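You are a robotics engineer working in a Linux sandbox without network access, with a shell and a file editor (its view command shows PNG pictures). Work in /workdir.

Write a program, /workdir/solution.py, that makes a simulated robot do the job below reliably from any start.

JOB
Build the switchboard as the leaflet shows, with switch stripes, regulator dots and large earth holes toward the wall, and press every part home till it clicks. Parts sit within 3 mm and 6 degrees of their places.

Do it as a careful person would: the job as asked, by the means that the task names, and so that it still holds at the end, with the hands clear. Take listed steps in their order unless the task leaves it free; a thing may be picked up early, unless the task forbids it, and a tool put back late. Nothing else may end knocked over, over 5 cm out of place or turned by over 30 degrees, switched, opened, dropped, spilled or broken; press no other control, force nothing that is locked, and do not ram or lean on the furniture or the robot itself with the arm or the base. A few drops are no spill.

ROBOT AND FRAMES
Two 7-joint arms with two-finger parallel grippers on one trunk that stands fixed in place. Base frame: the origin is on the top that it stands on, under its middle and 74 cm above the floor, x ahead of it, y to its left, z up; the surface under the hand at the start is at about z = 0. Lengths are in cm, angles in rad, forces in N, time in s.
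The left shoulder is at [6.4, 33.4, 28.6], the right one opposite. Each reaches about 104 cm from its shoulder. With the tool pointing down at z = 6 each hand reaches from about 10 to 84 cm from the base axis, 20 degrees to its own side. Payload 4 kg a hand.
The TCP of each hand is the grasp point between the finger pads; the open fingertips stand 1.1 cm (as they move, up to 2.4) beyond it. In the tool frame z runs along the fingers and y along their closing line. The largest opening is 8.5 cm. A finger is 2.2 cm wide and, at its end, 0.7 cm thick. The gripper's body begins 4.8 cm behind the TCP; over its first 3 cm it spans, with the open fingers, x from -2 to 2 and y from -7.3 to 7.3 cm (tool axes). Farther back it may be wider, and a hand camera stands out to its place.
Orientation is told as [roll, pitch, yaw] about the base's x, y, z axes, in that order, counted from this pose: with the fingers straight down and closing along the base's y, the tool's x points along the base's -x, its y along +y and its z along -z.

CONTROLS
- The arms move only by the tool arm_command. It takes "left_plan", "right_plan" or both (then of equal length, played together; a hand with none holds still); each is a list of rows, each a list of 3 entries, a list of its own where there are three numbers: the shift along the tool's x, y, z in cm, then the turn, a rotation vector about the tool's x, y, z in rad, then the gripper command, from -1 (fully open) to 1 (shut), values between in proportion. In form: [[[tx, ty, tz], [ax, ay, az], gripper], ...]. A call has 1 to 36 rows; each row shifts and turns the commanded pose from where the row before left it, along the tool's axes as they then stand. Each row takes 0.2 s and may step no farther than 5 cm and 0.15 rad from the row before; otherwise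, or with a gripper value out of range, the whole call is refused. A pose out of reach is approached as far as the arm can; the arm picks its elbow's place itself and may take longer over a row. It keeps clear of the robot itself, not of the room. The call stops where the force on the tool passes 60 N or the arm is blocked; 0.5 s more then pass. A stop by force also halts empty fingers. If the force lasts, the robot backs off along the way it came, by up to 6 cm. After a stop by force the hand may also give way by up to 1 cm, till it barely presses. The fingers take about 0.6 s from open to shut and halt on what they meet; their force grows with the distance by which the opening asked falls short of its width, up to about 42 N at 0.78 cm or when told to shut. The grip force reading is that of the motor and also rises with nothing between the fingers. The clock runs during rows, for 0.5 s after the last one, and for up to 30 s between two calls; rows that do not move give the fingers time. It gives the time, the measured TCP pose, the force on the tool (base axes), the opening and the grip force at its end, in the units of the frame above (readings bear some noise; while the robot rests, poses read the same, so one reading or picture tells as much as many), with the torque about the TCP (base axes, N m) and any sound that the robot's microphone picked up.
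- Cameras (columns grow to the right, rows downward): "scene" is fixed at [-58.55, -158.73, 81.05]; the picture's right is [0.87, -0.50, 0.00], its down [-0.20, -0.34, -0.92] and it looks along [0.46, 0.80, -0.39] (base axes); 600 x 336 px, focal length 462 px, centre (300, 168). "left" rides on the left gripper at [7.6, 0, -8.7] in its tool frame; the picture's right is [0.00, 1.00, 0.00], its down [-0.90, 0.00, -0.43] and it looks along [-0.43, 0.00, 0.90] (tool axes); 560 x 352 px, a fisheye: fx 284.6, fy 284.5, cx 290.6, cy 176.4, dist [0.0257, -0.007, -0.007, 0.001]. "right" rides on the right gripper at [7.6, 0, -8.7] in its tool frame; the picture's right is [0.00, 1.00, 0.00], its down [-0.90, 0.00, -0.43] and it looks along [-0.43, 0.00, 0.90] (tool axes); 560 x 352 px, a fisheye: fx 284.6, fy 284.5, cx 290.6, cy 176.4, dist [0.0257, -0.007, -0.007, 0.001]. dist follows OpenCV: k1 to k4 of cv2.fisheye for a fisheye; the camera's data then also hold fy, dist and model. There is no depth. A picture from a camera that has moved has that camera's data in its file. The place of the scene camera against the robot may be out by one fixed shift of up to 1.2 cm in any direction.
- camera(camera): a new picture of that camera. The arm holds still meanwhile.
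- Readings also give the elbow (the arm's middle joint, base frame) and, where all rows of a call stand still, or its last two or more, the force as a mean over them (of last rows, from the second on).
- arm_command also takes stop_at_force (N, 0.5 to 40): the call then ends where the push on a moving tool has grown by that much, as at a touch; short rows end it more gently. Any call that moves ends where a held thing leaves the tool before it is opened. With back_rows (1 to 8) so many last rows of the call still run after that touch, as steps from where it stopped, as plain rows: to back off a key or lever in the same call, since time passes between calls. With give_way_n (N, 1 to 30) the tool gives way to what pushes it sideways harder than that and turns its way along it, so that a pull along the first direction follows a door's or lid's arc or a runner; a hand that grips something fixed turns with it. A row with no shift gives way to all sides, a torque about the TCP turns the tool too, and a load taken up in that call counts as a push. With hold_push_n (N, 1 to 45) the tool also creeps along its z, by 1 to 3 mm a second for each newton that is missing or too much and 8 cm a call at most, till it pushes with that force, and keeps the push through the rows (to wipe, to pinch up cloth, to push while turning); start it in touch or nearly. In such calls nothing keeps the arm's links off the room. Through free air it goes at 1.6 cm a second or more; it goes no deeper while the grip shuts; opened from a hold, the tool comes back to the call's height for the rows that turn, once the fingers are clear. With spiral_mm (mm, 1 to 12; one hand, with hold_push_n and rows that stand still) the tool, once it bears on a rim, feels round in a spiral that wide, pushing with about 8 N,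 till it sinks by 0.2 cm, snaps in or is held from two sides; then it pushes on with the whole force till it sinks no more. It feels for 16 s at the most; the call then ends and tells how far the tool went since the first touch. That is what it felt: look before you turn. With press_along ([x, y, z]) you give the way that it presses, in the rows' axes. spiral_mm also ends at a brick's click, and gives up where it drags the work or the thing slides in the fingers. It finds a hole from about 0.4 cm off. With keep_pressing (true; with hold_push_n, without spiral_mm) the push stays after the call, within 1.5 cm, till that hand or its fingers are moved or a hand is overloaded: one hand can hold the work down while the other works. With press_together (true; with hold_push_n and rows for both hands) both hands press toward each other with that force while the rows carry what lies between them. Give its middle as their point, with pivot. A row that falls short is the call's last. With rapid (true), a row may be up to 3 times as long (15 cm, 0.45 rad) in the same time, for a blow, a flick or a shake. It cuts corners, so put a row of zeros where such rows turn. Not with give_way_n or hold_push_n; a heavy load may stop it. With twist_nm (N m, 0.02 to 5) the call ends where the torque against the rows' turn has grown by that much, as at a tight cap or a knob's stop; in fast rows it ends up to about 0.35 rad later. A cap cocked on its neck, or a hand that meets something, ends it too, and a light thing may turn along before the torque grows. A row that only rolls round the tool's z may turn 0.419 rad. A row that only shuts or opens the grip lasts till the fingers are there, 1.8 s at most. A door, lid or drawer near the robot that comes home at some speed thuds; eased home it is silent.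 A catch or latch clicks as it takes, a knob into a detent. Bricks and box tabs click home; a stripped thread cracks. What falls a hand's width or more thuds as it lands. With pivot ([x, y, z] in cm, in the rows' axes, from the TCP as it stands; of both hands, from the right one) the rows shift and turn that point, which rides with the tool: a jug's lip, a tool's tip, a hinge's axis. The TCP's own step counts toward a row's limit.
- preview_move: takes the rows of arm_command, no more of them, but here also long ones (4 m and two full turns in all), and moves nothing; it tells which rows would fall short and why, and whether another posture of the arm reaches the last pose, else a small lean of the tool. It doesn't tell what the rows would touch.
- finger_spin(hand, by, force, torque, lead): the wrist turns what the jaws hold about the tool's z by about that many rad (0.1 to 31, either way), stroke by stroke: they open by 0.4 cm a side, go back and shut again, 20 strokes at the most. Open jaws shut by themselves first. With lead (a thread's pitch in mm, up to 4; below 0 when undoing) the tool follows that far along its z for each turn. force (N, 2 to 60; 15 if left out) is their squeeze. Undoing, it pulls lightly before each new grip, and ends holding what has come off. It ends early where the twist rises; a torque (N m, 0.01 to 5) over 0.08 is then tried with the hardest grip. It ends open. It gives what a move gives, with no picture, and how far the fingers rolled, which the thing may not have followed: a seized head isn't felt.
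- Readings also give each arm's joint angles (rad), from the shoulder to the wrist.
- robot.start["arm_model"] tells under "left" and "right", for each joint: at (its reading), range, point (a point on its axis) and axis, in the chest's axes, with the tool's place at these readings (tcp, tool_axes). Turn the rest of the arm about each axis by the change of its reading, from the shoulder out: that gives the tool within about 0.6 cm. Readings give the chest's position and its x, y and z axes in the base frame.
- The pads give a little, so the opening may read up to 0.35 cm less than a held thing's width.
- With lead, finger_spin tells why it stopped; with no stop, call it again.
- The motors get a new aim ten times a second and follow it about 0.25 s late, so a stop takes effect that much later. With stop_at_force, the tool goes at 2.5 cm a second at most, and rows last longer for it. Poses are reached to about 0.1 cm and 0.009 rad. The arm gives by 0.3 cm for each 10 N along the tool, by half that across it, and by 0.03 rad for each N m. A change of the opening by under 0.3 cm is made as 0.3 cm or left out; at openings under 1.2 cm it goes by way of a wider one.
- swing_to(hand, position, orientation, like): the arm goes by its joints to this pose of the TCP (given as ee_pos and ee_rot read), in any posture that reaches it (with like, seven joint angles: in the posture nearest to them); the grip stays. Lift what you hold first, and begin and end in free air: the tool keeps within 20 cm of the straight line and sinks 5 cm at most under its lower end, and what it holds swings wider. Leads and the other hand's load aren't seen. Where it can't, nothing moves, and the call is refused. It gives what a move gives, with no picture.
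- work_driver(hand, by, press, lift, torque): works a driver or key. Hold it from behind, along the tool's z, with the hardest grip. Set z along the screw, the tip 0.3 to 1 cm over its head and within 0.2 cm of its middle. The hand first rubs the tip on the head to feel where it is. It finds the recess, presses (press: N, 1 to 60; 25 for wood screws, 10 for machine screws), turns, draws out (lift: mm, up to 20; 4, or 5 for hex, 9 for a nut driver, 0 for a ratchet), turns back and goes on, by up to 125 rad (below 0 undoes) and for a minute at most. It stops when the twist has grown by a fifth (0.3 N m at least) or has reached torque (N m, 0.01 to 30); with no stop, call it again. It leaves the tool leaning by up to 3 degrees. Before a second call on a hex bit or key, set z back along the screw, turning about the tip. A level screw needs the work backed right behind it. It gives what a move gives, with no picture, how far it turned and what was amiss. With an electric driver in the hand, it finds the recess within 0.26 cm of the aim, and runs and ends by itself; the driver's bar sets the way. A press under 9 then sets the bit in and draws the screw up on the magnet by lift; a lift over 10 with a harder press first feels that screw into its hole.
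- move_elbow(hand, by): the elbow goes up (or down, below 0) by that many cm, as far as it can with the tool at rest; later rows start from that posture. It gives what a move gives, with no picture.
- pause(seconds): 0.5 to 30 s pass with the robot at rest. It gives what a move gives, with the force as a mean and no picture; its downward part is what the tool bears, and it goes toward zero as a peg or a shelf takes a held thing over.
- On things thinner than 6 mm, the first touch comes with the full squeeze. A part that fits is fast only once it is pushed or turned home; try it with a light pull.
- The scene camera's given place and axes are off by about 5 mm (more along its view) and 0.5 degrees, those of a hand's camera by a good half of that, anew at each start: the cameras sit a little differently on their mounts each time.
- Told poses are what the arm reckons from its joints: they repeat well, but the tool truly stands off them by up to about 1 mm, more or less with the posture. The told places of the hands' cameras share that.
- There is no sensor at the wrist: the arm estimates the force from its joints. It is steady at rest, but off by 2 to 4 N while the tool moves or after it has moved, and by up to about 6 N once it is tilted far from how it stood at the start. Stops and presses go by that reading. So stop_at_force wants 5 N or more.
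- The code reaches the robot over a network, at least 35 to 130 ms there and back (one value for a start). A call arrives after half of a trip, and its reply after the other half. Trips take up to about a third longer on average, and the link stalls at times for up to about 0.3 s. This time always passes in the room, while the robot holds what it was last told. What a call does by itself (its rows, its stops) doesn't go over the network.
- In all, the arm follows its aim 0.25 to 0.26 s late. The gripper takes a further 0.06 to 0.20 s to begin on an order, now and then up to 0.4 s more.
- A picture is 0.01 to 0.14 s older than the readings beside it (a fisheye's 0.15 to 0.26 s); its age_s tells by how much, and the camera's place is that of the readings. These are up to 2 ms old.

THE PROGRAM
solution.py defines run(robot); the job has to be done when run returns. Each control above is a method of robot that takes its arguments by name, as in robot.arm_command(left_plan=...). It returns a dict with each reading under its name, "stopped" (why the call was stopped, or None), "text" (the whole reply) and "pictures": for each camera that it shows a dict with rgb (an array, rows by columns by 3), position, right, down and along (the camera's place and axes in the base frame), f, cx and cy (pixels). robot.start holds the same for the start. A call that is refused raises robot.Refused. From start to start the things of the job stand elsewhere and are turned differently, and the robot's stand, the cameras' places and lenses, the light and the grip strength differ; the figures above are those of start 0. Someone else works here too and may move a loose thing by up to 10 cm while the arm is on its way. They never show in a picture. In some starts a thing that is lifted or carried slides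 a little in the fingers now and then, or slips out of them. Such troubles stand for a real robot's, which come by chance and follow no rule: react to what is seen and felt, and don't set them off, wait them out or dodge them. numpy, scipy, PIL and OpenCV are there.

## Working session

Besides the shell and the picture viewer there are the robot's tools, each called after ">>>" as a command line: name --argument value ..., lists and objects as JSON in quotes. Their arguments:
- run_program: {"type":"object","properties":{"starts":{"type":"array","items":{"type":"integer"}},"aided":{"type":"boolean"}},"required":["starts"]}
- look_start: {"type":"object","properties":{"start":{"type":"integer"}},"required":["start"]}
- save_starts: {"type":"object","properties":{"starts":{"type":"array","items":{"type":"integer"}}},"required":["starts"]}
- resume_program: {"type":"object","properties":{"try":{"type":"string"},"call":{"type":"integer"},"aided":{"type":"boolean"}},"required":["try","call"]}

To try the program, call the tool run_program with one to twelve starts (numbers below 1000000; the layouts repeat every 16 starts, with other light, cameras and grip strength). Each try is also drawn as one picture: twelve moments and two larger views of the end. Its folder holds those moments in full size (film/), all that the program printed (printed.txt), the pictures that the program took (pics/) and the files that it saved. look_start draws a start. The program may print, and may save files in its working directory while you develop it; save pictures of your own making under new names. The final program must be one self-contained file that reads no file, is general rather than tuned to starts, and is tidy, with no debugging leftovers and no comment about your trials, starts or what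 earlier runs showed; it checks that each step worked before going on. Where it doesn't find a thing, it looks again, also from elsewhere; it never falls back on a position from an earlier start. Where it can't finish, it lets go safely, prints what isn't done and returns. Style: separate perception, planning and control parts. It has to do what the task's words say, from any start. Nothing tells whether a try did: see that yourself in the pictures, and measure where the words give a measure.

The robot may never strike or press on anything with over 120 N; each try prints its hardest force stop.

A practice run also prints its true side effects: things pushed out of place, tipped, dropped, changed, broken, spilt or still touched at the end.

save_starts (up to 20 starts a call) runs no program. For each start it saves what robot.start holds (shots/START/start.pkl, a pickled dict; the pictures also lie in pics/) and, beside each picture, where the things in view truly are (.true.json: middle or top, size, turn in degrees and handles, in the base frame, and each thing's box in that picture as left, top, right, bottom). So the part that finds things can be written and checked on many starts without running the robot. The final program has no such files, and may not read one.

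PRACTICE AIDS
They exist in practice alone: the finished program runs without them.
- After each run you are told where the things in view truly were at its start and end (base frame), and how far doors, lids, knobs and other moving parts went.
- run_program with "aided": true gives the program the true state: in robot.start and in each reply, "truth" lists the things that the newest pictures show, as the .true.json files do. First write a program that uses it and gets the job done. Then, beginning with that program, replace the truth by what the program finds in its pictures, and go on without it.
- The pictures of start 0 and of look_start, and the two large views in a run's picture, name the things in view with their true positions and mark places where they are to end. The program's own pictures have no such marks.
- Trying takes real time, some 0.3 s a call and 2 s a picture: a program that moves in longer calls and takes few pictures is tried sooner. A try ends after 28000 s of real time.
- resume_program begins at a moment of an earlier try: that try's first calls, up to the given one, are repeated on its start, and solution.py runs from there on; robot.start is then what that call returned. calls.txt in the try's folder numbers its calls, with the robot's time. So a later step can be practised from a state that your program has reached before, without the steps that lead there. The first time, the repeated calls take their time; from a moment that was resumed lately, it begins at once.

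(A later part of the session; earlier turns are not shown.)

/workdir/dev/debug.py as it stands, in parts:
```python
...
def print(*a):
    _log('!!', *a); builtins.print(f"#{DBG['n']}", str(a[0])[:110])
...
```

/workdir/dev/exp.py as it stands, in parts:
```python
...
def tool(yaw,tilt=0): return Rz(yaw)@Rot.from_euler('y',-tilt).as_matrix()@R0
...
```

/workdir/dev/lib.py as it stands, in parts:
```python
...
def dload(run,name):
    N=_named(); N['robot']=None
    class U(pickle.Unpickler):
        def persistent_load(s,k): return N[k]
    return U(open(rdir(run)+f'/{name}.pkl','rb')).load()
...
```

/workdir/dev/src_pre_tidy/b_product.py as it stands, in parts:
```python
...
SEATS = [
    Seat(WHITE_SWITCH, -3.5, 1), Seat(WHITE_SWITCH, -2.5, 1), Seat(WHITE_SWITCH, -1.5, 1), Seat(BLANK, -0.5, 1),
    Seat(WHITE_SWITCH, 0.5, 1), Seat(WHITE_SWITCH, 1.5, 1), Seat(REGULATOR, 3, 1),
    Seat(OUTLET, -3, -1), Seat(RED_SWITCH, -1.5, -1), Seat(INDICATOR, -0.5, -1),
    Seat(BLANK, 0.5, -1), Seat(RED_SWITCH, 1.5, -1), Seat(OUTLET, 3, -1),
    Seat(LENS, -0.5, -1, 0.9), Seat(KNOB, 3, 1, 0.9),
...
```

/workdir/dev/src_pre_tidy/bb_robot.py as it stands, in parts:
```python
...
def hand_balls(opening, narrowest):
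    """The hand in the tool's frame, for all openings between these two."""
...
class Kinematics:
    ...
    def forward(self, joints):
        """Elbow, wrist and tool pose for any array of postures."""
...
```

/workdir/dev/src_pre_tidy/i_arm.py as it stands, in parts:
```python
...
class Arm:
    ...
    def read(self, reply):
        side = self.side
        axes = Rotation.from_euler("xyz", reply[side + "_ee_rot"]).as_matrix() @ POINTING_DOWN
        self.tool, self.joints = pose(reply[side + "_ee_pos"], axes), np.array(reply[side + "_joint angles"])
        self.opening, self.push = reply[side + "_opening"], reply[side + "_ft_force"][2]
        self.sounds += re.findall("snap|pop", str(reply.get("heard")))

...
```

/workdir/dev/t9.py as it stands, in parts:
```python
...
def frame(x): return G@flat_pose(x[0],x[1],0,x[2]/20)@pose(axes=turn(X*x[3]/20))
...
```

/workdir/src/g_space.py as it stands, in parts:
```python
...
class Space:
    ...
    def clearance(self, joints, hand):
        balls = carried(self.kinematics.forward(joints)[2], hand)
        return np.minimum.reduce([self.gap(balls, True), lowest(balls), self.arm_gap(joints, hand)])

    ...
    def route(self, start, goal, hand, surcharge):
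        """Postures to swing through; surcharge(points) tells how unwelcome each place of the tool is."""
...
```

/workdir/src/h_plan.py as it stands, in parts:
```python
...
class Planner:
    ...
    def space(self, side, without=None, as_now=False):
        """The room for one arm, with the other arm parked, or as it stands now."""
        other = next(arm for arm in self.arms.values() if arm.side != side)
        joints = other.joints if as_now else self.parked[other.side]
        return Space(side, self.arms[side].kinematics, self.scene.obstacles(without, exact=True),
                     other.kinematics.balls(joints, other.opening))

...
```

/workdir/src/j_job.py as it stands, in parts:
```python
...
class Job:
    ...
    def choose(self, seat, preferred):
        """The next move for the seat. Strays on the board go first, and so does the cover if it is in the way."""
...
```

>>> run_program --starts '[40,41,42,43,44,45,46,47,48,49,50,51]' --aided true

```text
start 40: the program ran to its end; ended at 1947 s after 1144 calls; force stops 0; side effects: none; picture: runs/021_start40/film.png
truly, at the start (base frame, cm): white switch module middle [32.4, 36.4, 1.1], turned -32.0 degrees; white switch module middle [39.2, 42.7, 1.1], turned 22.0 degrees; white switch module middle [54.6, 32.8, 1.1], turned 52.0 degrees; grey blank module middle [52.1, 48.8, 1.1], turned -40.0 degrees; white switch module middle [45.7, 38.1, 1.1], turned -7.0 degrees; white switch module middle [66.5, 20.6, 1.1], turned -75.0 degrees; regulator module middle [8.8, 6.6, 2.0], turned -29.0 degrees; outlet module middle [25.9, 24.1, 1.5], turned -121.0 degrees; red switch module middle [71.8, 48.1, 1.1], turned 18.0 degrees; indicator module middle [74.0, 35.5, 1.1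], turned -141.0 degrees; grey blank module middle [55.2, 43.8, 1.1], turned 177.0 degrees; red switch module middle [52.0, 11.8, 1.1], turned 1.0 degrees; outlet module middle [12.1, 20.8, 1.5], turned 179.0 degrees; regulator grip middle [60.9, 26.1, 0.8], turned 101.0 degrees; orange lens middle [71.0, 31.3, 0.7], turned 160.0 degrees; switchboard cover middle [17.6, -5.6, 2.0], turned -134.0 degrees
truly, at the end (base frame, cm): white switch module middle [44.0, 17.4, 4.9], turned -135.0 degrees; white switch module middle [45.6, 19.1, 4.9], turned -135.0 degrees; white switch module middle [39.1, 12.6, 4.9], turned -135.0 degrees; grey blank module middle [35.5, 19.5, 4.7], turned -135.0 degrees; white switch module middle [40.8, 14.2, 4.9], turned -135.0 degrees; white switch module middle [47.3, 20.7, 4.9], turned -135.0 degrees; regulator module middle [36.7, 10.1, 5.2], turned -135.0 degrees; outlet module middle [31.4, 15.4, 4.7], turned -135.0 degrees; red switch module middle [33.8, 17.8, 4.9], turned -135.0 degrees; indicator module middle [37.1, 21.1, 5.0], turned -135.0 degrees; grey blank module middle [42.4, 15.8, 4.7], turned 45.0 degrees; red switch module middle [38.7, 22.7, 4.9], turned -135.0 degrees; outlet module middle [41.1, 25.2, 4.7], turned -135.0 degrees; regulator grip middle [36.7, 10.1, 6.9], turned 95.0 degrees; orange lens middle [37.1, 21.1, 6.8], turned 170.0 degrees; switchboard cover middle [38.9, 17.7, 5.6], turned -135.0 degrees
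#167 Trying again, since dropped.
#387 Trying again, since dropped.
#589 Trying again, since dropped.
#631 Trying again, since dropped.
#727 Trying again, since dropped.
#1034 Trying again, since dropped.
#1099 Trying again, since dropped.
#1141 The switchboard is built.

start 41: the program ran to its end; ended at 1804 s after 1035 calls; force stops 1, the hardest at 84 N; side effects: none; picture: runs/021_start41/film.png
truly, at the start (base frame, cm): white switch module middle [13.3, -13.5, 1.1], turned -45.0 degrees; white switch module middle [21.0, -4.0, 1.1], turned -137.0 degrees; white switch module middle [30.2, -7.9, 1.1], turned 50.0 degrees; grey blank module middle [13.3, 2.8, 1.1], turned -101.0 degrees; white switch module middle [13.2, 15.4, 1.1], turned -156.0 degrees; white switch module middle [24.4, 8.1, 1.1], turned 104.0 degrees; regulator module middle [44.2, -55.8, 2.0], turned -97.0 degrees; outlet module middle [63.7, -67.4, 1.5], turned 152.0 degrees; red switch module middle [28.2, -37.5, 1.1], turned -96.0 degrees; indicator module middle [31.6, 0.3, 1.1], turned 52.0 degrees; grey blank module middle [25.4, -10.9, 1.1], turned 64.0 degrees; red switch module middle [9.1, -7.8, 1.1], turned 156.0 degrees; outlet module middle [54.9, -61.5, 1.5], turned -141.0 degrees; regulator grip middle [32.9, 9.2, 0.8], turned -171.0 degrees; orange lens middle [22.7, -20.2, 0.7], turned 7.0 degrees; switchboard cover middle [64.1, -36.3, 2.0], turned -46.0 degrees
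truly, at the end (base frame, cm): white switch module middle [47.5, -21.0, 4.9], turned -45.0 degrees; white switch module middle [39.4, -12.8, 4.9], turned -44.0 degrees; white switch module middle [45.9, -19.4, 4.9], turned -45.0 degrees; grey blank module middle [44.3, -17.7, 4.7], turned -45.0 degrees; white switch module middle [42.7, -16.1, 4.9], turned -45.0 degrees; white switch module middle [41.0, -14.5, 4.9], turned -45.0 degrees; regulator module middle [50.0, -23.4, 5.2], turned -45.0 degrees; outlet module middle [44.7, -28.7, 4.7], turned -45.0 degrees; red switch module middle [37.4, -21.4, 4.9], turned -45.0 degrees; indicator module middle [39.0, -23.0, 5.0], turned -45.0 degrees; grey blank module middle [40.6, -24.7, 4.7], turned 135.0 degrees; red switch module middle [42.2, -26.3, 4.9], turned -45.0 degrees; outlet module middle [34.9, -19.0, 4.7], turned -45.0 degrees; regulator grip middle [50.0, -23.4, 6.9], turned -178.0 degrees; orange lens middle [39.0, -23.0, 6.8], turned -59.0 degrees; switchboard cover middle [42.4, -21.2, 5.6], turned -45.0 degrees
#120 Trying again, since the right arm was stopped on its way.
#203 Trying again, since the fingers did not get the white switch.
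#374 Trying again, since the white switch slipped out of the fingers.
#535 Trying again, since dropped.
#597 Trying again, since dropped.
#698 Trying again, since dropped.
#836 Trying again, since dropped.
#990 Trying again, since dropped.
#1032 The switchboard is built.

start 42: the program ran to its end; ended at 1904 s after 1114 calls; force stops 0; side effects: none; picture: runs/021_start42/film.png
truly, at the start (base frame, cm): white switch module middle [48.2, -26.3, 1.1], turned -45.0 degrees; white switch module middle [26.2, -55.1, 1.1], turned 28.0 degrees; white switch module middle [52.5, -32.2, 1.1], turned 125.0 degrees; grey blank module middle [71.3, -63.0, 1.1], turned -128.0 degrees; white switch module middle [68.8, -52.3, 1.1], turned -172.0 degrees; white switch module middle [63.1, -57.7, 1.1], turned -129.0 degrees; regulator module middle [42.0, -22.4, 2.0], turned -51.0 degrees; outlet module middle [12.9, -43.0, 1.5], turned -54.0 degrees; red switch module middle [49.5, -67.9, 1.1], turned 109.0 degrees; indicator module middle [61.6, -32.7, 1.1], turned -168.0 degrees; grey blank module middle [44.5, -57.4, 1.1], turned -49.0 degrees; red switch module middle [55.0, -73.7, 1.1], turned 78.0 degrees; outlet module middle [28.9, 5.1, 1.5], turned 136.0 degrees; regulator grip middle [53.6, -55.7, 0.8], turned -36.0 degrees; orange lens middle [37.9, -54.6, 0.7], turned 22.0 degrees; switchboard cover middle [15.2, -20.1, 2.0], turned 133.0 degrees
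truly, at the end (base frame, cm): white switch module middle [31.6, -44.0, 4.9], turned 135.0 degrees; white switch module middle [28.4, -40.7, 4.9], turned 136.0 degrees; white switch module middle [33.3, -45.6, 4.9], turned 135.0 degrees; grey blank module middle [30.0, -42.3, 4.7], turned -45.0 degrees; white switch module middle [26.7, -39.1, 4.9], turned 135.0 degrees; white switch module middle [34.9, -47.2, 4.9], turned 135.0 degrees; regulator module middle [24.3, -36.7, 5.2], turned 135.0 degrees; outlet module middle [29.6, -31.4, 4.7], turned 135.0 degrees; red switch module middle [32.1, -33.8, 4.9], turned 135.0 degrees; indicator module middle [35.3, -37.0, 5.0], turned -45.0 degrees; grey blank module middle [33.7, -35.4, 4.7], turned -45.0 degrees; red switch module middle [36.9, -38.7, 4.9], turned 135.0 degrees; outlet module middle [39.4, -41.1, 4.7], turned 135.0 degrees; regulator grip middle [24.3, -36.7, 6.9], turned 41.0 degrees; orange lens middle [35.3, -37.0, 6.8], turned 31.0 degrees; switchboard cover middle [31.8, -38.9, 5.6], turned 135.0 degrees
#193 Trying again, since dropped.
#234 Trying again, since the white switch slipped out of the fingers.
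#463 Trying again, since the white switch slipped out of the fingers.
#1012 Trying again, since dropped.
#1063 Trying again, since dropped.
#1112 The switchboard is built.

start 43: the program ran to its end; ended at 1630 s after 974 calls; force stops 0; side effects: none; picture: runs/021_start43/film.png
truly, at the start (base frame, cm): white switch module middle [34.8, -34.2, 1.1], turned -162.0 degrees; white switch module middle [28.9, -5.7, 1.1], turned 84.0 degrees; white switch module middle [22.4, -13.8, 1.1], turned -59.0 degrees; grey blank module middle [13.1, -7.2, 1.5], turned -35.0 degrees; white switch module middle [7.8, 7.2, 1.1], turned -73.0 degrees; white switch module middle [40.7, -2.3, 1.1], turned 98.0 degrees; regulator module middle [65.0, -56.9, 2.0], turned 30.0 degrees; outlet module middle [61.6, -48.9, 1.5], turned -118.0 degrees; red switch module middle [36.0, 3.4, 1.1], turned 166.0 degrees; indicator module middle [48.0, -45.3, 1.1], turned -13.0 degrees; grey blank module middle [17.6, -22.4, 1.1], turned 129.0 degrees; red switch module middle [51.4, -11.2, 1.1], turned 4.0 degrees; outlet module middle [51.3, -53.1, 1.5], turned 178.0 degrees; regulator grip middle [14.3, 2.0, 0.8], turned 48.0 degrees; orange lens middle [23.0, 1.4, 0.7], turned -177.0 degrees; switchboard cover middle [74.4, -43.2, 2.0], turned -43.0 degrees
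truly, at the end (base frame, cm): white switch module middle [46.2, -19.6, 4.9], turned -45.0 degrees; white switch module middle [44.5, -18.1, 4.9], turned -45.0 degrees; white switch module middle [42.9, -16.4, 4.9], turned -45.0 degrees; grey blank module middle [47.8, -21.2, 4.7], turned -45.0 degrees; white switch module middle [51.1, -24.5, 4.9], turned -45.0 degrees; white switch module middle [49.5, -22.9, 4.9], turned -45.0 degrees; regulator module middle [53.5, -27.0, 5.2], turned -45.0 degrees; outlet module middle [38.4, -22.5, 4.7], turned -45.0 degrees; red switch module middle [40.9, -24.9, 4.9], turned -45.0 degrees; indicator module middle [42.5, -26.6, 5.0], turned 135.0 degrees; grey blank module middle [44.2, -28.2, 4.7], turned 135.0 degrees; red switch module middle [45.8, -29.9, 4.9], turned -45.0 degrees; outlet module middle [48.2, -32.3, 4.7], turned -45.0 degrees; regulator grip middle [53.5, -27.0, 6.9], turned 1.0 degrees; orange lens middle [42.5, -26.6, 6.8], turned 173.0 degrees; switchboard cover middle [46.0, -24.7, 5.6], turned 135.0 degrees
#129 Trying again, since the fingers did not get the white switch.
#167 Trying again, since dropped.
#563 Trying again, since dropped.
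#738 Trying again, since the red switch slipped out of the fingers.
#899 Trying again, since dropped.
#938 Trying again, since the cover slipped out of the fingers.
#973 The switchboard is built.

start 44: the program ran to its end; ended at 1777 s after 1009 calls; force stops 0; side effects: none; picture: runs/021_start44/film.png
truly, at the start (base frame, cm): white switch module middle [28.9, -31.9, 1.1], turned -125.0 degrees; white switch module middle [48.7, -5.9, 1.1], turned -129.0 degrees; white switch module middle [35.8, 20.3, 1.1], turned 113.0 degrees; grey blank module middle [26.3, 1.7, 1.1], turned 51.0 degrees; white switch module middle [28.6, -12.1, 1.1], turned 46.0 degrees; white switch module middle [18.6, -29.8, 1.1], turned -34.0 degrees; regulator module middle [48.8, -57.2, 2.0], turned -80.0 degrees; outlet module middle [57.8, -16.6, 1.5], turned -157.0 degrees; red switch module middle [37.8, -5.3, 1.1], turned -75.0 degrees; indicator module middle [35.9, -36.2, 1.1], turned -2.0 degrees; grey blank module middle [32.9, 7.1, 1.1], turned 154.0 degrees; red switch module middle [19.7, -20.1, 1.1], turned -78.0 degrees; outlet module middle [43.1, -41.3, 1.5], turned -66.0 degrees; regulator grip middle [12.0, -16.5, 0.8], turned -6.0 degrees; orange lens middle [7.2, -3.7, 0.7], turned 177.0 degrees; switchboard cover middle [70.5, -42.9, 2.0], turned -60.0 degrees
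truly, at the end (base frame, cm): white switch module middle [46.2, -19.7, 4.9], turned -46.0 degrees; white switch module middle [49.5, -22.9, 4.9], turned -45.0 degrees; white switch module middle [43.0, -16.4, 4.9], turned -45.0 degrees; grey blank module middle [44.2, -28.2, 4.7], turned -45.0 degrees; white switch module middle [44.5, -18.1, 4.9], turned -45.0 degrees; white switch module middle [51.1, -24.5, 4.9], turned -45.0 degrees; regulator module middle [53.5, -27.0, 5.2], turned -45.0 degrees; outlet module middle [48.2, -32.3, 4.7], turned -45.0 degrees; red switch module middle [40.9, -24.9, 4.9], turned -45.0 degrees; indicator module middle [42.5, -26.6, 5.0], turned 135.0 degrees; grey blank module middle [47.8, -21.3, 4.7], turned -45.0 degrees; red switch module middle [45.8, -29.8, 4.9], turned -45.0 degrees; outlet module middle [38.4, -22.5, 4.7], turned -45.0 degrees; regulator grip middle [53.5, -27.0, 6.9], turned -108.0 degrees; orange lens middle [42.5, -26.6, 6.8], turned 91.0 degrees; switchboard cover middle [46.0, -24.7, 5.6], turned -45.0 degrees
#101 Trying again, since dropped.
#382 Trying again, since dropped.
#780 Trying again, since dropped.
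#947 Trying again, since dropped.
#1006 The switchboard is built.

start 45: the program ran to its end; ended at 1882 s after 1090 calls; force stops 0; side effects: none; picture: runs/021_start45/film.png
truly, at the start (base frame, cm): white switch module middle [23.8, -3.7, 1.1], turned -82.0 degrees; white switch module middle [30.9, -28.0, 1.1], turned -155.0 degrees; white switch module middle [30.3, 19.6, 1.1], turned 120.0 degrees; grey blank module middle [22.2, -24.6, 1.1], turned 157.0 degrees; white switch module middle [10.5, -11.5, 1.1], turned 0.0 degrees; white switch module middle [30.7, -11.9, 1.1], turned -87.0 degrees; regulator module middle [57.0, -60.2, 2.0], turned 66.0 degrees; outlet module middle [56.7, -48.8, 1.5], turned 105.0 degrees; red switch module middle [9.6, 0.3, 1.1], turned -118.0 degrees; indicator module middle [42.5, -40.5, 1.1], turned -89.0 degrees; grey blank module middle [52.8, -9.0, 1.1], turned 103.0 degrees; red switch module middle [40.1, 8.1, 1.1], turned -66.0 degrees; outlet module middle [73.9, -61.5, 1.5], turned -141.0 degrees; regulator grip middle [12.9, -28.0, 0.8], turned -3.0 degrees; orange lens middle [34.7, -4.3, 0.7], turned 130.0 degrees; switchboard cover middle [74.8, -40.0, 2.0], turned -40.0 degrees
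truly, at the end (base frame, cm): white switch module middle [44.6, -18.0, 4.9], turned -45.0 degrees; white switch module middle [51.1, -24.5, 4.9], turned -45.0 degrees; white switch module middle [46.2, -19.6, 4.9], turned -45.0 degrees; grey blank module middle [47.8, -21.2, 4.7], turned 135.0 degrees; white switch module middle [49.5, -22.9, 4.9], turned -45.0 degrees; white switch module middle [43.0, -16.4, 4.9], turned -45.0 degrees; regulator module middle [53.5, -27.0, 5.2], turned -45.0 degrees; outlet module middle [48.2, -32.3, 4.7], turned -45.0 degrees; red switch module middle [45.8, -29.8, 4.9], turned -45.0 degrees; indicator module middle [42.5, -26.6, 5.0], turned 135.0 degrees; grey blank module middle [44.2, -28.2, 4.7], turned 135.0 degrees; red switch module middle [40.9, -24.9, 4.9], turned -45.0 degrees; outlet module middle [38.4, -22.5, 4.7], turned -45.0 degrees; regulator grip middle [53.5, -27.0, 6.9], turned -25.0 degrees; orange lens middle [42.5, -26.6, 6.8], turned 149.0 degrees; switchboard cover middle [46.0, -24.7, 5.6], turned 135.0 degrees
#250 Trying again, since dropped.
#497 Trying again, since dropped.
#642 Trying again, since dropped.
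#813 Trying again, since the red switch cannot be made out.
#946 Trying again, since dropped.
#1044 Trying again, since dropped.
#1087 The switchboard is built.

start 46: the program ran to its end; ended at 2370 s after 1221 calls; force stops 0; side effects: utility torch was pushed out of place; picture: runs/021_start46/film.png
truly, at the start (base frame, cm): white switch module middle [31.2, 19.1, 1.1], turned -87.0 degrees; white switch module middle [23.7, -39.7, 1.1], turned -77.0 degrees; white switch module middle [29.2, -4.6, 1.1], turned -128.0 degrees; grey blank module middle [23.8, 7.3, 1.1], turned 84.0 degrees; white switch module middle [20.9, -16.7, 1.1], turned -86.0 degrees; white switch module middle [11.2, 3.1, 1.1], turned -83.0 degrees; regulator module middle [51.2, -59.7, 2.0], turned 50.0 degrees; outlet module middle [57.7, -13.1, 1.5], turned -129.0 degrees; red switch module middle [32.0, 4.0, 1.1], turned 49.0 degrees; indicator module middle [35.5, -37.0, 1.1], turned 110.0 degrees; grey blank module middle [17.4, 15.0, 1.1], turned 94.0 degrees; red switch module middle [20.3, -4.8, 1.1], turned -36.0 degrees; outlet module middle [52.6, -69.1, 1.5], turned 12.0 degrees; regulator grip middle [7.9, -17.3, 0.8], turned 23.0 degrees; orange lens middle [36.6, -8.4, 0.7], turned 151.0 degrees; switchboard cover middle [73.3, -47.8, 2.0], turned -30.0 degrees
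truly, at the end (base frame, cm): white switch module middle [49.5, -22.9, 4.9], turned -45.0 degrees; white switch module middle [46.2, -19.7, 4.9], turned -45.0 degrees; white switch module middle [43.0, -16.4, 4.9], turned -45.0 degrees; grey blank module middle [47.8, -21.3, 4.7], turned -45.0 degrees; white switch module middle [44.6, -18.0, 4.9], turned -45.0 degrees; white switch module middle [51.1, -24.5, 4.9], turned -45.0 degrees; regulator module middle [53.5, -27.0, 5.2], turned -45.0 degrees; outlet module middle [38.4, -22.5, 4.7], turned -45.0 degrees; red switch module middle [40.9, -24.9, 4.9], turned -45.0 degrees; indicator module middle [42.5, -26.6, 5.0], turned 135.0 degrees; grey blank module middle [44.2, -28.2, 4.7], turned -45.0 degrees; red switch module middle [48.3, -32.6, 5.3], turned -135.0 degrees; outlet module middle [52.6, -69.1, 1.5], turned 12.0 degrees; regulator grip middle [7.9, -17.3, 0.8], turned 23.0 degrees; orange lens middle [36.6, -8.4, 0.7], turned 151.0 degrees; switchboard cover middle [73.3, -47.8, 2.0], turned -30.0 degrees
#105 Trying again, since dropped.
#200 Trying again, since dropped.
#291 Trying again, since the blank slipped out of the fingers.
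#451 Trying again, since dropped.
#563 Trying again, since the fingers met something at the outlet.
#672 Trying again, since dropped.
#825 Trying again, since dropped.
#991 Trying again, since the fingers did not get the red switch.
#1009 Trying again, since the red switch slipped out of the fingers.
#1043 Trying again, since the fingers did not get the red switch.
#1092 Trying again, since the fingers did not get the red switch.
#1134 Trying again, since the fingers did not get the red switch.
#1143 Trying again, since the fingers did not get the red switch.
#1176 Trying again, since the fingers did not get the red switch.
#1185 Trying again, since the fingers did not get the red switch.
#1216 Stopped, since the fingers did not get the red switch.
#1220 Not fitted: red switch, outlet, lens, regulator grip, cover

start 47: the program ran to its end; ended at 1764 s after 1021 calls; force stops 0; side effects: none; picture: runs/021_start47/film.png
truly, at the start (base frame, cm): white switch module middle [20.5, 14.6, 1.1], turned -125.0 degrees; white switch module middle [19.0, -33.4, 1.1], turned 154.0 degrees; white switch module middle [32.1, 8.4, 1.1], turned -145.0 degrees; grey blank module middle [12.4, -11.6, 1.1], turned 76.0 degrees; white switch module middle [24.4, -5.4, 1.1], turned 137.0 degrees; white switch module middle [37.1, 0.6, 1.1], turned 137.0 degrees; regulator module middle [70.9, -65.2, 2.0], turned -17.0 degrees; outlet module middle [26.9, -45.8, 1.5], turned -28.0 degrees; red switch module middle [35.8, -34.4, 1.1], turned 60.0 degrees; indicator module middle [40.3, 19.2, 1.1], turned 37.0 degrees; grey blank module middle [29.7, -11.8, 1.1], turned -127.0 degrees; red switch module middle [14.9, -22.4, 1.1], turned -135.0 degrees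; outlet module middle [47.2, -54.4, 1.5], turned -90.0 degrees; regulator grip middle [22.0, -13.9, 0.8], turned -179.0 degrees; orange lens middle [26.1, -30.3, 0.7], turned 41.0 degrees; switchboard cover middle [69.2, -41.0, 2.0], turned -59.0 degrees
truly, at the end (base frame, cm): white switch module middle [49.5, -22.9, 4.9], turned -45.0 degrees; white switch module middle [51.1, -24.5, 4.9], turned -45.0 degrees; white switch module middle [46.2, -19.6, 4.9], turned -45.0 degrees; grey blank module middle [44.2, -28.2, 4.7], turned -45.0 degrees; white switch module middle [44.6, -18.0, 4.9], turned -45.0 degrees; white switch module middle [43.0, -16.4, 4.9], turned -45.0 degrees; regulator module middle [53.5, -27.0, 5.2], turned -45.0 degrees; outlet module middle [48.2, -32.3, 4.7], turned -45.0 degrees; red switch module middle [40.9, -24.9, 4.9], turned -45.0 degrees; indicator module middle [42.5, -26.6, 5.0], turned 135.0 degrees; grey blank module middle [47.8, -21.3, 4.7], turned 135.0 degrees; red switch module middle [45.8, -29.8, 4.9], turned -45.0 degrees; outlet module middle [38.4, -22.5, 4.7], turned -45.0 degrees; regulator grip middle [53.5, -27.0, 6.9], turned 93.0 degrees; orange lens middle [42.5, -26.6, 6.8], turned 68.0 degrees; switchboard cover middle [46.0, -24.7, 5.6], turned -45.0 degrees
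#105 Trying again, since dropped.
#237 Trying again, since dropped.
#338 Trying again, since dropped.
#664 Trying again, since dropped.
#742 Trying again, since dropped.
#899 Trying again, since dropped.
#974 Trying again, since dropped.
#1017 The switchboard is built.

start 48: the program ran to its end; ended at 1311 s after 778 calls; force stops 0; side effects: none; picture: runs/021_start48/film.png
truly, at the start (base frame, cm): white switch module middle [24.9, 14.3, 1.1], turned -51.0 degrees; white switch module middle [0.3, -8.8, 1.1], turned -97.0 degrees; white switch module middle [17.9, 4.2, 1.1], turned 98.0 degrees; grey blank module middle [10.5, 11.1, 1.1], turned -9.0 degrees; white switch module middle [34.6, 18.6, 1.1], turned -150.0 degrees; white switch module middle [12.1, -8.9, 1.1], turned 168.0 degrees; regulator module middle [22.3, -61.7, 2.0], turned -71.0 degrees; outlet module middle [16.6, -42.6, 1.5], turned 133.0 degrees; red switch module middle [36.7, 29.9, 1.1], turned 78.0 degrees; indicator module middle [49.3, 23.9, 1.1], turned -10.0 degrees; grey blank module middle [12.8, -19.8, 1.1], turned 64.0 degrees; red switch module middle [11.1, 24.9, 1.1], turned 143.0 degrees; outlet module middle [14.8, -57.0, 1.5], turned 33.0 degrees; regulator grip middle [32.1, 3.6, 0.8], turned 74.0 degrees; orange lens middle [15.7, 32.3, 0.7], turned 74.0 degrees; switchboard cover middle [37.0, -49.5, 2.0], turned -89.0 degrees
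truly, at the end (base frame, cm): white switch module middle [33.8, -11.5, 4.9], turned -90.0 degrees; white switch module middle [33.8, -18.4, 4.9], turned -90.0 degrees; white switch module middle [33.8, -6.9, 4.9], turned -90.0 degrees; grey blank module middle [33.8, -13.8, 4.7], turned -90.0 degrees; white switch module middle [33.8, -16.1, 4.9], turned -90.0 degrees; white switch module middle [33.8, -9.2, 4.9], turned -90.0 degrees; regulator module middle [33.8, -21.9, 5.2], turned -90.0 degrees; outlet module middle [26.3, -8.1, 4.7], turned -90.0 degrees; indicator module middle [19.6, 9.5, 1.8], turned 0.0 degrees; grey blank module middle [12.8, -19.8, 1.1], turned 64.0 degrees; outlet module middle [12.5, -54.5, 2.2], turned -87.0 degrees; regulator grip middle [32.1, 3.6, 0.8], turned 74.0 degrees; switchboard cover middle [37.0, -49.5, 2.0], turned -89.0 degrees
#106 Trying again, since dropped.
#218 Trying again, since the white switch slipped out of the fingers.
#318 Trying again, since the blank slipped out of the fingers.
#403 Trying again, since the white switch slipped out of the fingers.
#548 Trying again, since the outlet slipped out of the fingers.
#625 Trying again, since the red switch slipped out of the fingers.
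#695 Trying again, since the indicator met something on its way down.
#703 Trying again, since the indicator met something on its way down.
#711 Trying again, since the indicator met something on its way down.
#719 Trying again, since the indicator met something on its way down.
#727 Trying again, since the indicator met something on its way down.
#735 Trying again, since the indicator met something on its way down.
#743 Trying again, since the indicator met something on its way down.
#751 Trying again, since the indicator met something on its way down.
#759 Trying again, since the indicator met something on its way down.
#767 Stopped, since the indicator met something on its way down.
#777 Not fitted: indicator, blank, red switch, outlet, lens, regulator grip, cover

start 49: the program ran to its end; ended at 2089 s after 1159 calls; force stops 1, the hardest at 60 N; side effects: board lens on the floor; picture: runs/021_start49/film.png
truly, at the start (base frame, cm): white switch module middle [21.3, -6.3, 1.1], turned 180.0 degrees; white switch module middle [13.2, -19.0, 1.1], turned -69.0 degrees; white switch module middle [40.5, 1.7, 1.1], turned 41.0 degrees; grey blank module middle [22.7, -24.9, 1.1], turned -11.0 degrees; white switch module middle [7.7, 9.1, 1.1], turned -8.0 degrees; white switch module middle [4.8, -21.5, 1.1], turned 118.0 degrees; regulator module middle [44.3, -46.3, 2.0], turned 157.0 degrees; outlet module middle [53.5, -11.4, 1.5], turned 148.0 degrees; red switch module middle [10.5, 18.0, 1.1], turned -103.0 degrees; indicator module middle [26.4, 21.5, 1.1], turned 57.0 degrees; grey blank module middle [24.1, 4.6, 1.1], turned 39.0 degrees; red switch module middle [13.0, -8.8, 1.1], turned 45.0 degrees; outlet module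 middle [36.1, -37.3, 1.5], turned -70.0 degrees; regulator grip middle [36.1, 5.9, 0.8], turned 35.0 degrees; orange lens middle [31.3, 8.4, 0.7], turned 127.0 degrees; switchboard cover middle [63.0, -41.2, 2.0], turned -35.0 degrees
truly, at the end (base frame, cm): white switch module middle [39.1, -12.6, 4.9], turned -45.0 degrees; white switch module middle [37.5, -10.9, 4.9], turned -45.0 degrees; white switch module middle [35.9, -9.3, 4.9], turned -45.0 degrees; grey blank module middle [40.7, -14.2, 4.7], turned -45.0 degrees; white switch module middle [44.0, -17.4, 4.9], turned -45.0 degrees; white switch module middle [42.3, -15.9, 4.9], turned -45.0 degrees; regulator module middle [46.4, -19.9, 5.2], turned -45.0 degrees; outlet module middle [31.4, -15.5, 4.7], turned -45.0 degrees; red switch module middle [38.7, -22.7, 4.9], turned -45.0 degrees; indicator module middle [35.5, -19.5, 5.0], turned -45.0 degrees; grey blank module middle [37.1, -21.1, 4.7], turned 135.0 degrees; red switch module middle [33.8, -17.9, 4.9], turned -45.0 degrees; outlet module middle [41.1, -25.2, 4.7], turned -45.0 degrees; regulator grip middle [36.1, 5.9, 0.8], turned 35.0 degrees; switchboard cover middle [63.1, -42.0, 2.0], turned -33.0 degrees
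#245 Trying again, since dropped.
#484 Trying again, since dropped.
#498 Trying again, since the outlet slipped out of the fingers.
#510 Trying again, since the fingers met something at the outlet.
#542 Trying again, since there is no clear way for the arm.
#634 Trying again, since dropped.
#871 Trying again, since dropped.
#1150 Stopped, since no lens is to be found.
#1153 Not fitted: lens, regulator grip, cover

start 50: the program ran to its end; ended at 1803 s after 1067 calls; force stops 1, the hardest at 60 N; side effects: none; picture: runs/021_start50/film.png
truly, at the start (base frame, cm): white switch module middle [31.8, 42.6, 1.1], turned -155.0 degrees; white switch module middle [58.0, 45.1, 1.1], turned 153.0 degrees; white switch module middle [76.2, 24.6, 1.1], turned -155.0 degrees; grey blank module middle [77.9, 43.5, 1.1], turned 14.0 degrees; white switch module middle [69.1, 32.0, 1.1], turned -79.0 degrees; white switch module middle [63.7, 37.3, 1.1], turned -110.0 degrees; regulator module middle [7.4, 16.2, 2.0], turned 34.0 degrees; outlet module middle [27.5, 34.4, 1.5], turned -104.0 degrees; red switch module middle [50.5, 61.7, 1.1], turned -8.0 degrees; indicator module middle [41.4, 41.5, 1.1], turned 31.0 degrees; grey blank module middle [74.8, 37.5, 1.1], turned 44.0 degrees; red switch module middle [44.9, 48.4, 1.1], turned 101.0 degrees; outlet module middle [14.1, 11.4, 1.5], turned -173.0 degrees; regulator grip middle [84.8, 48.9, 0.8], turned -129.0 degrees; orange lens middle [64.1, 62.4, 0.7], turned -88.0 degrees; switchboard cover middle [25.5, -2.2, 2.0], turned -145.0 degrees
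truly, at the end (base frame, cm): white switch module middle [47.8, 21.2, 4.9], turned -135.0 degrees; white switch module middle [54.3, 27.7, 4.9], turned -135.0 degrees; white switch module middle [46.2, 19.6, 4.9], turned -135.0 degrees; grey blank module middle [42.5, 26.5, 4.7], turned 45.0 degrees; white switch module middle [51.1, 24.5, 4.9], turned -135.0 degrees; white switch module middle [52.7, 26.1, 4.9], turned -135.0 degrees; regulator module middle [43.7, 17.2, 5.2], turned -135.0 degrees; outlet module middle [48.2, 32.3, 4.7], turned -135.0 degrees; red switch module middle [45.8, 29.8, 4.9], turned -135.0 degrees; indicator module middle [44.2, 28.2, 5.0], turned -135.0 degrees; grey blank module middle [49.5, 22.9, 4.7], turned 45.0 degrees; red switch module middle [40.9, 24.9, 4.9], turned -135.0 degrees; outlet module middle [38.4, 22.5, 4.7], turned -135.0 degrees; regulator grip middle [43.7, 17.2, 6.9], turned -148.0 degrees; orange lens middle [44.2, 28.2, 6.8], turned -179.0 degrees; switchboard cover middle [46.0, 24.7, 5.6], turned -135.0 degrees
#394 Trying again, since dropped.
#493 Trying again, since the fingers did not get the outlet.
#531 Trying again, since dropped.
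#873 Trying again, since dropped.
#1022 Trying again, since dropped.
#1064 The switchboard is built.

start 51: the program ran to its end; ended at 1891 s after 1051 calls; force stops 1, the hardest at 60 N; side effects: none; picture: runs/021_start51/film.png
truly, at the start (base frame, cm): white switch module middle [39.5, -36.0, 1.1], turned 54.0 degrees; white switch module middle [43.3, -47.2, 1.1], turned -127.0 degrees; white switch module middle [31.0, -3.8, 1.1], turned -77.0 degrees; grey blank module middle [16.9, -25.6, 1.1], turned 108.0 degrees; white switch module middle [9.8, -8.1, 1.1], turned -37.0 degrees; white switch module middle [28.1, -17.9, 1.1], turned 70.0 degrees; regulator module middle [59.3, -47.4, 2.0], turned 132.0 degrees; outlet module middle [51.8, -53.3, 1.5], turned 91.0 degrees; red switch module middle [32.4, -43.1, 1.1], turned -40.0 degrees; indicator module middle [52.9, -11.9, 1.1], turned 86.0 degrees; grey blank module middle [45.2, -1.9, 1.1], turned 48.0 degrees; red switch module middle [34.3, 4.6, 1.1], turned 167.0 degrees; outlet module middle [62.6, -57.2, 1.5], turned 94.0 degrees; regulator grip middle [31.4, 20.0, 0.8], turned 65.0 degrees; orange lens middle [26.0, 1.2, 0.7], turned 48.0 degrees; switchboard cover middle [67.7, -37.9, 2.0], turned -43.0 degrees
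truly, at the end (base frame, cm): white switch module middle [44.6, -18.0, 4.9], turned -45.0 degrees; white switch module middle [51.1, -24.5, 4.9], turned -45.0 degrees; white switch module middle [43.0, -16.4, 4.9], turned -45.0 degrees; grey blank module middle [44.2, -28.2, 4.7], turned -45.0 degrees; white switch module middle [49.5, -22.9, 4.9], turned -45.0 degrees; white switch module middle [46.2, -19.6, 4.9], turned -45.0 degrees; regulator module middle [53.5, -27.0, 5.2], turned -45.0 degrees; outlet module middle [38.4, -22.5, 4.7], turned -45.0 degrees; red switch module middle [40.9, -24.9, 4.9], turned -45.0 degrees; indicator module middle [42.5, -26.6, 5.0], turned 135.0 degrees; grey blank module middle [47.8, -21.2, 4.7], turned -45.0 degrees; red switch module middle [45.8, -29.8, 4.9], turned -45.0 degrees; outlet module middle [48.2, -32.3, 4.7], turned -45.0 degrees; regulator grip middle [53.5, -27.0, 6.9], turned -34.0 degrees; orange lens middle [42.5, -26.6, 6.8], turned -21.0 degrees; switchboard cover middle [46.0, -24.7, 5.6], turned -45.0 degrees
#198 Trying again, since dropped.
#551 Trying again, since dropped.
#832 Trying again, since dropped.
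#854 Trying again, since the fingers did not get the regulator grip.
#985 Trying again, since dropped.
#1044 The switchboard is built.
```

```bash
cd /workdir; cat dev/lg.sh; echo 41; bash dev/lg.sh 021 41 95 140 220; echo 48; bash dev/lg.sh 021 48 615 712 220
```

```text
#!/bin/bash
# lg.sh run start from to
awk -v a=$3 -v b=$4 '{n=substr($2,2)+0} n>=a && n<=b' /workdir/runs/$(printf %03d $1)_start$2/log.txt | grep -v "{.stops so far" | cut -c8-${5:-175} | sed 's/  */ /g; s/\[ /[/g'
41
48awk: fatal: cannot open file `/workdir/runs/017_start41/log.txt' for reading: No such file or directory
awk: fatal: cannot open file `/workdir/runs/017_start48/log.txt' for reading: No such file or directory
```

```bash
cd /workdir; echo 41; bash dev/lg.sh 21 41 95 140 220; echo 48; bash dev/lg.sh 21 48 615 712 220
```

```text
41
#95 take r white switch at [36.87 20.5 1.74] up 1.00 tilt 0 w 4.5/5.8 cost 6 doubt 31.8 -> seat 0 | true white switc d=[-0.07 -0.1 -0.04] yaw -90.0 tilt 0
#103 hold fit 0.78 d [-0.01 0.03 0.12] rot [0. 0.8 -0. ] | true white switc d=[-0.04 -0. 0.04] yaw -45.0 tilt 0
#106 feel 20.0 ok left [0.03 0.08 0.31] push 10.2
#113 feel 22 ok left [0.09 0.01 0.82] push 19.8
#114 ~ arm_command {'heard': 'snap'}
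#114 push 26.2 z 8.8
#118 seated True | true white switc d=[0. 0.08 0.01] yaw -45.0 tilt 0
#118 === seat 1 white switch
#120 ~ swing_to {'stopped': 'stopped (right hand): the force on the tool passed its limit at 84 N (the readings are from after the stop); the commanded pose is now the measured on', 'stopped (right hand)': 'the 
#120 !! Trying again, since the right arm was stopped on its way.
#122 OFF AIM [-0.25 -0.03 0.05]
#122 === seat 1 white switch
#127 take r white switch at [24.42 8.01 1.13] up 0.07 tilt -28 w 4.5/5.8 cost 55 doubt 25.2 -> [26.85 24.5 ] 58 | true white switc d=[-0.02 0.09 -0.03] yaw 104.0 tilt 86
#131 REFUSED swing_to it found no way there; nothing moved [0.96 0.82 -0. 2.14 0.69 -0.86 -0.14]
#135 hold fit 0.79 d [-0.33 0. 0.2 ] rot [-0. 1.1 0.1] | true white switc d=[-0.03 0.01 0.07] yaw -90.0 tilt 2
#137 feel 6 ok left [-0.02 0.03 0.15] push 5.6
48
#620 take r red switch at [36.2 13.36 1.74] up 1.00 tilt 0 w 4.5/5.8 cost 6 doubt 58.8 -> seat 0 | true red switch d=[-0.1 -0.06 -0.04] yaw -120.0 tilt 0
#624 ~ arm_command {'stopped': 'stopped in row 2 (right hand): the held thing left the tool; the commanded pose is now the measured one'}
#625 !! Trying again, since the red switch slipped out of the fingers.
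#626 === seat 8 red switch
#630 view r [-36. 8. 25.] 8
#635 take r red switch at [35.97 11.41 1.03] up 0.07 tilt 45 w 4.5/5.8 cost 51 doubt 14.7 -> [28.2 13.5] -41 | true red switch d=[-0.07 0.09 0.07] yaw -107.0 tilt 86
#643 hold fit 0.68 d [0.04 0.03 0.05] rot [-0. -0.4 0. ] | true red switch d=[-0.01 -0.04 0.05] yaw 150.0 tilt 0
#645 feel 6 ok left [0.01 0.02 0.17] push 4.3
#652 take r red switch at [28.34 13.5 1.69] up 1.00 tilt 0 w 4.5/5.8 cost 11 doubt 57.4 -> seat 0 | true red switch d=[-0.14 0. 0.01] yaw 150.0 tilt 0
#659 hold fit 0.62 d [-0.01 -0. -0.1 ] rot [-0. 0.6 -0. ] | true red switch d=[-0.07 -0.06 -0.16] yaw -90.0 tilt 0
#662 feel 20.0 ok left [0. 0.09 0.32] push 7.5
#669 feel 22 STOP left [0.07 -0. 1.1 ] push -0.9
#671 push 13.4 z 9.24
#672 push 21.5 z 9.23
#673 push 29.5 z 9.23
#674 ~ arm_command {'heard': 'snap'}
#674 push 25.7 z 8.8
#678 seated True | true red switch d=[-0.02 0.07 0.01] yaw -90.0 tilt 0
#678 === seat 9 indicator
#683 take r indicator at [49.36 23.93 1.15] up 0.07 tilt -28 w 4.5/5.8 cost 45 doubt 9.5 -> [20.2 9.5] 58 | true indicator m d=[-0.06 -0.03 -0.05] yaw -10.0 tilt 86
#691 hold fit 0.41 d [0.48 -0. -0.27] rot [0. -0.7 -0. ] | true indicator m d=[-0.52 0.02 -0.54] yaw 0.0 tilt 10
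#693 feel 6 STOP left [0.03 -0.03 0.9 ] push 1.5
#694 feel 9 STOP left [0.05 -0.03 0.89] push 1.8
#695 !! Trying again, since the indicator met something on its way down.
#699 hold fit 0.41 d [0.47 -0. -0.26] rot [0. -0.6 -0.1] | true indicator m d=[-0.51 -0.01 -0.51] yaw 0.0 tilt 10
#701 feel 6 STOP left [0.01 -0.03 0.86] push 1.3
#702 feel 9 STOP left [0.03 -0.03 0.86] push 3.1
#703 !! Trying again, since the indicator met something on its way down.
#707 hold fit 0.40 d [0.47 -0. -0.26] rot [0. -0.6 -0.1] | true indicator m d=[-0.5 -0.03 -0.57] yaw 0.0 tilt 10
#709 feel 6 STOP left [-0.01 -0.01 0.9 ] push 0.7
#710 feel 9 STOP left [0.02 -0. 0.9 ] push -0.3
#711 !! Trying again, since the indicator met something on its way down.
```

```bash
cd /workdir; grep -n "#12[0-2]" runs/021_start41/log.txt | cut -c1-600; sed -n '117,128p' runs/021_start41/calls.txt | cut -c1-400; ls runs/021_start41 | head -50; cat dev/lib.py | head -60
```

```text
21: 224.8 #120   ~ swing_to {'stopped': 'stopped (right hand): the force on the tool passed its limit at 84 N (the readings are from after the stop); the commanded pose is now the measured on', 'stopped (right hand)': 'the force on the tool passed its limit at 84 N (the readings are from after the stop); the commanded pose is now the measured one'}
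22: 224.8 #120 !! Trying again, since the right arm was stopped on its way.
23: 227.7 #122   OFF AIM [-0.25 -0.03  0.05]
24: 227.7 #122 === seat 1 white switch
117 218.4 s pause
118 218.5 s camera
119 220.2 s arm_command
120 224.8 s swing_to
121 226.9 s arm_command
122 227.7 s arm_command
123 229.5 s arm_command
124 234.5 s swing_to
125 235.6 s pause
126 235.6 s camera
127 237.4 s arm_command
128 240.7 s arm_command
calls.txt
d0535.pkl
d0597.pkl
d0698.pkl
d0836.pkl
d0990.pkl
film
film.png
log.txt
p0004.pkl
p0007.pkl
p0011.pkl
p0014.pkl
p0018.pkl
p0021.pkl
p0026.pkl
p0029.pkl
p0033.pkl
p0036.pkl
p0039.pkl
p0045.pkl
p0048.pkl
p0052.pkl
p0055.pkl
p0059.pkl
p0062.pkl
p0066.pkl
p0069.pkl
p0073.pkl
p0077.pkl
p0086.pkl
p0094.pkl
p0103.pkl
p0118.pkl
p0126.pkl
p0135.pkl
p0144.pkl
p0152.pkl
p0172.pkl
p0176.pkl
p0184.pkl
p0193.pkl
p0198.pkl
p0207.pkl
p0210.pkl
p0218.pkl
p0237.pkl
p0240.pkl
p0244.pkl
p0248.pkl
import os,pickle,json,glob,time,sys
os.chdir('/workdir')
for _f in sorted(glob.glob('src/*.py'),key=lambda f:f.split('_')[0]): exec(compile(open(_f).read(),_f,'exec'))
np.set_printoptions(precision=2,suppress=True,linewidth=170)
NAMES={'white switch module':WHITE_SWITCH,'red switch module':RED_SWITCH,'grey blank module':BLANK,'indicator module':INDICATOR,'outlet module':OUTLET,'regulator module':REGULATOR,'orange lens':LENS,'regulator grip':KNOB}
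def truth_of(s):
    T={}
    for c in ['scene','left','right']:
        for th in json.load(open(f'shots/{s}/pics/000_{c}.true.json'))['things']: T[(th['name'],tuple(th['centre']))]=th
    return list(T.values())
def true_pose(t,side=2):
    k=NAMES[t['name']]; r=k.rests[0] if t['tilt']<20 else k.shape.resting(X if side==1 else -X)
    return k,flat_pose(t['centre'][0],t['centre'][1],0,np.radians(t['yaw']))@r
def tool_of(d,c): return pose(d[c+'_ee_pos'],Rotation.from_euler('xyz',d[c+'_ee_rot']).as_matrix()@POINTING_DOWN)
def shot(run,name):
    rep=pickle.load(open(glob.glob(f'runs/{run:03d}_*')[0]+f'/{name}.pkl','rb')); return Picture.from_reply(list(rep['pictures'].values())[0]),rep
def overlay(view,shape,at,size=300,text=''):
    f=size/view.rgb.shape[0]; big=Picture(None,np.ones((size,size),np.uint8),view.frame,view.focal*f,(view.centre+.5)*f-.5)
    im=cv2.resize(np.clip(view.rgb,0,255).astype(np.uint8)[...,::-1],(size,size),interpolation=cv2.INTER_CUBIC); im=(255*(im/255.)**.75).astype(np.uint8)
    im[cv2.resize(view.usable,(size,size),interpolation=cv2.INTER_NEAREST)==0,0]=160
    if shape is not None:
        l=big.labels(shape,at); e=(l!=np.roll(l,1,0))|(l!=np.roll(l,1,1)); im[e]=im[e]*.4+np.array([0,153,153])
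    cv2.putText(im,text,(3,13),0,.42,(0,255,255)); return im
def sheet(ims,cols=6,out='v/a.png'):
    ims=list(ims)
    while len(ims)%cols: ims.append(ims[0]*0)
    cv2.imwrite(out,np.vstack([np.hstack(ims[i:i+cols]) for i in range(0,len(ims),cols)]))
def tipz(o): return 2.4-5.69+np.sqrt(32.66-(o/2-.5)**2)
_d=pickle.load(open('shots/0/start.pkl','rb')); CAM0=inverse(tool_of(_d,'left'))@Picture.from_reply(_d['pictures']['left']).frame
def own(p,o=8.5):
    p.hide(finger_boxes(p.frame@inverse(CAM0),o),.2); return p
def _named():
    N = {k: v for k, v in globals().items() if isinstance(v, (type, Kind)) and getattr(v, '__module__', None) == Job.__module__}
    N.update({f'seat{i}': s for i, s in enumerate(SEATS)}); return N
def dload(run,name):
    N=_named(); N['robot']=None
    class U(pickle.Unpickler):
        def persistent_load(s,k): return N[k]
    return U(open(rdir(run)+f'/{name}.pkl','rb')).load()
def rdir(run): return glob.glob(f'runs/{run:03d}_*')[0] if isinstance(run,int) else f'runs/{run[0]:03d}_start{run[1]}'
def dpic(run,n,mount=None):
    d=dload(run,f'p{n:04d}'); p=Picture.from_reply(d['raw'],d['mount'] if mount is None else mount); p.hide(finger_boxes(d['tool'],d['opening']),.12); p.robot=d['robot']; return p,d
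def old_scene(sc):
    if not hasattr(sc,'cover_rest'):
        sc.cover_rest=shifted(sc.battens.frame,-.8*Z); c=sc.cover
        if c and apart(c.centre,sc.cover_rest[:3,3])<1.2: sc.cover_rest=shifted(c.pose,-BATTEN*Z)
    return sc
```

```bash
cd /workdir; cat > /tmp/t.py <<'EOF'
exec(open('/workdir/dev/lib.py').read())
R=(21,41)
job,n,i=dload(R,'s0118'); job2=dload(R,'t0120')
a=job.arm; print(a.side,'start',a.tool[:3,3],a.joints,a.opening)
b=job2.arm; print('stop',b.tool[:3,3],b.joints,b.opening, b.tool[:3,2])
print('other',job.arms['left'].joints, job.arms['left'].tool[:3,3])
np.random.seed(0)
m=job.choose(SEATS[1],None); print(m.pick.side,m.pick.hover[:3,3],m.pick.joints, m.part.centre)
print([ (p.centre,p.failed[0][:3,3]) for p in job2.scene.parts if p.failed])
hand=hand_balls(m.grasp.opening,m.grasp.opening)
r=job.planner.route('right',m.pick.joints,hand); print(np.array(r))
sp=job.planner.space('right',as_now=True)
J=np.linspace(a.joints,r[0],25)
print(np.column_stack([a.kinematics.forward(J)[2][:,:3,3],sp.clearance(J,hand)]))
print('at stop',sp.clearance(b.joints[None],hand), job.scene.board[:3,3])
for bx in job.scene.clutter: print(bx.frame[:3,3],bx.half)
EOF
python /tmp/t.py; ls runs/021_start41/film
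```

```text
right start [ 39.37 -12.88  17.77] [ 0.5   0.35 -0.05  1.89  0.02  0.9   1.8 ] 8.48
stop [ 44.49 -12.11   6.44] [ 0.26  0.59 -0.36  2.1   0.82  0.34  0.62] 7.16 [ 0.23  0.08 -0.97]
other [-1.86 -0.05  0.13  1.25  0.01  1.9  -0.01] [-5.79 58.95 51.08]
right [24.77  6.59  9.55] [ 0.65  0.64 -0.    2.34  1.33 -0.73 -0.23] [24.41  8.07  1.08]
[(array([24.41,  8.07,  1.08]), array([24.77,  6.59,  2.55]))]
[[ 0.65  0.64 -0.    2.34  1.33 -0.73 -0.23]]
[[ 39.44 -12.95  17.73   3.  ]
 [ 40.89 -13.28  16.87   3.  ]
 [ 42.28 -13.44  16.1    3.  ]
 [ 43.57 -13.44  15.41   3.  ]
 [ 44.75 -13.26  14.8    3.  ]
 [ 45.8  -12.9   14.24   3.  ]
 [ 46.7  -12.37  13.73   3.  ]
 [ 47.44 -11.67  13.25   3.  ]
 [ 47.98 -10.8   12.79   3.  ]
 [ 48.32  -9.79  12.35   3.  ]
 [ 48.43  -8.65  11.91   3.  ]
 [ 48.31  -7.41  11.48   3.  ]
 [ 47.94  -6.08  11.06   3.  ]
 [ 47.31  -4.7   10.65   3.  ]
 [ 46.42  -3.28  10.25   3.  ]
 [ 45.26  -1.86   9.87   3.  ]
 [ 43.85  -0.47   9.51   3.  ]
 [ 42.18   0.87   9.21   3.  ]
 [ 40.26   2.12   8.95   3.  ]
 [ 38.12   3.27   8.78   3.  ]
 [ 35.76   4.28   8.68   3.  ]
 [ 33.22   5.13   8.7    3.  ]
 [ 30.52   5.81   8.84   3.  ]
 [ 27.69   6.3    9.12   3.  ]
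 [ 24.77   6.59   9.55   3.  ]]
at stop [-1.49] [ 42.47 -21.22   5.2 ]
00_0s.png
01_64s.png
02_118s.png
03_201s.png
04_288s.png
05_453s.png
06_627s.png
07_901s.png
08_1059s.png
09_1310s.png
10_1533s.png
11_1804s.png
```

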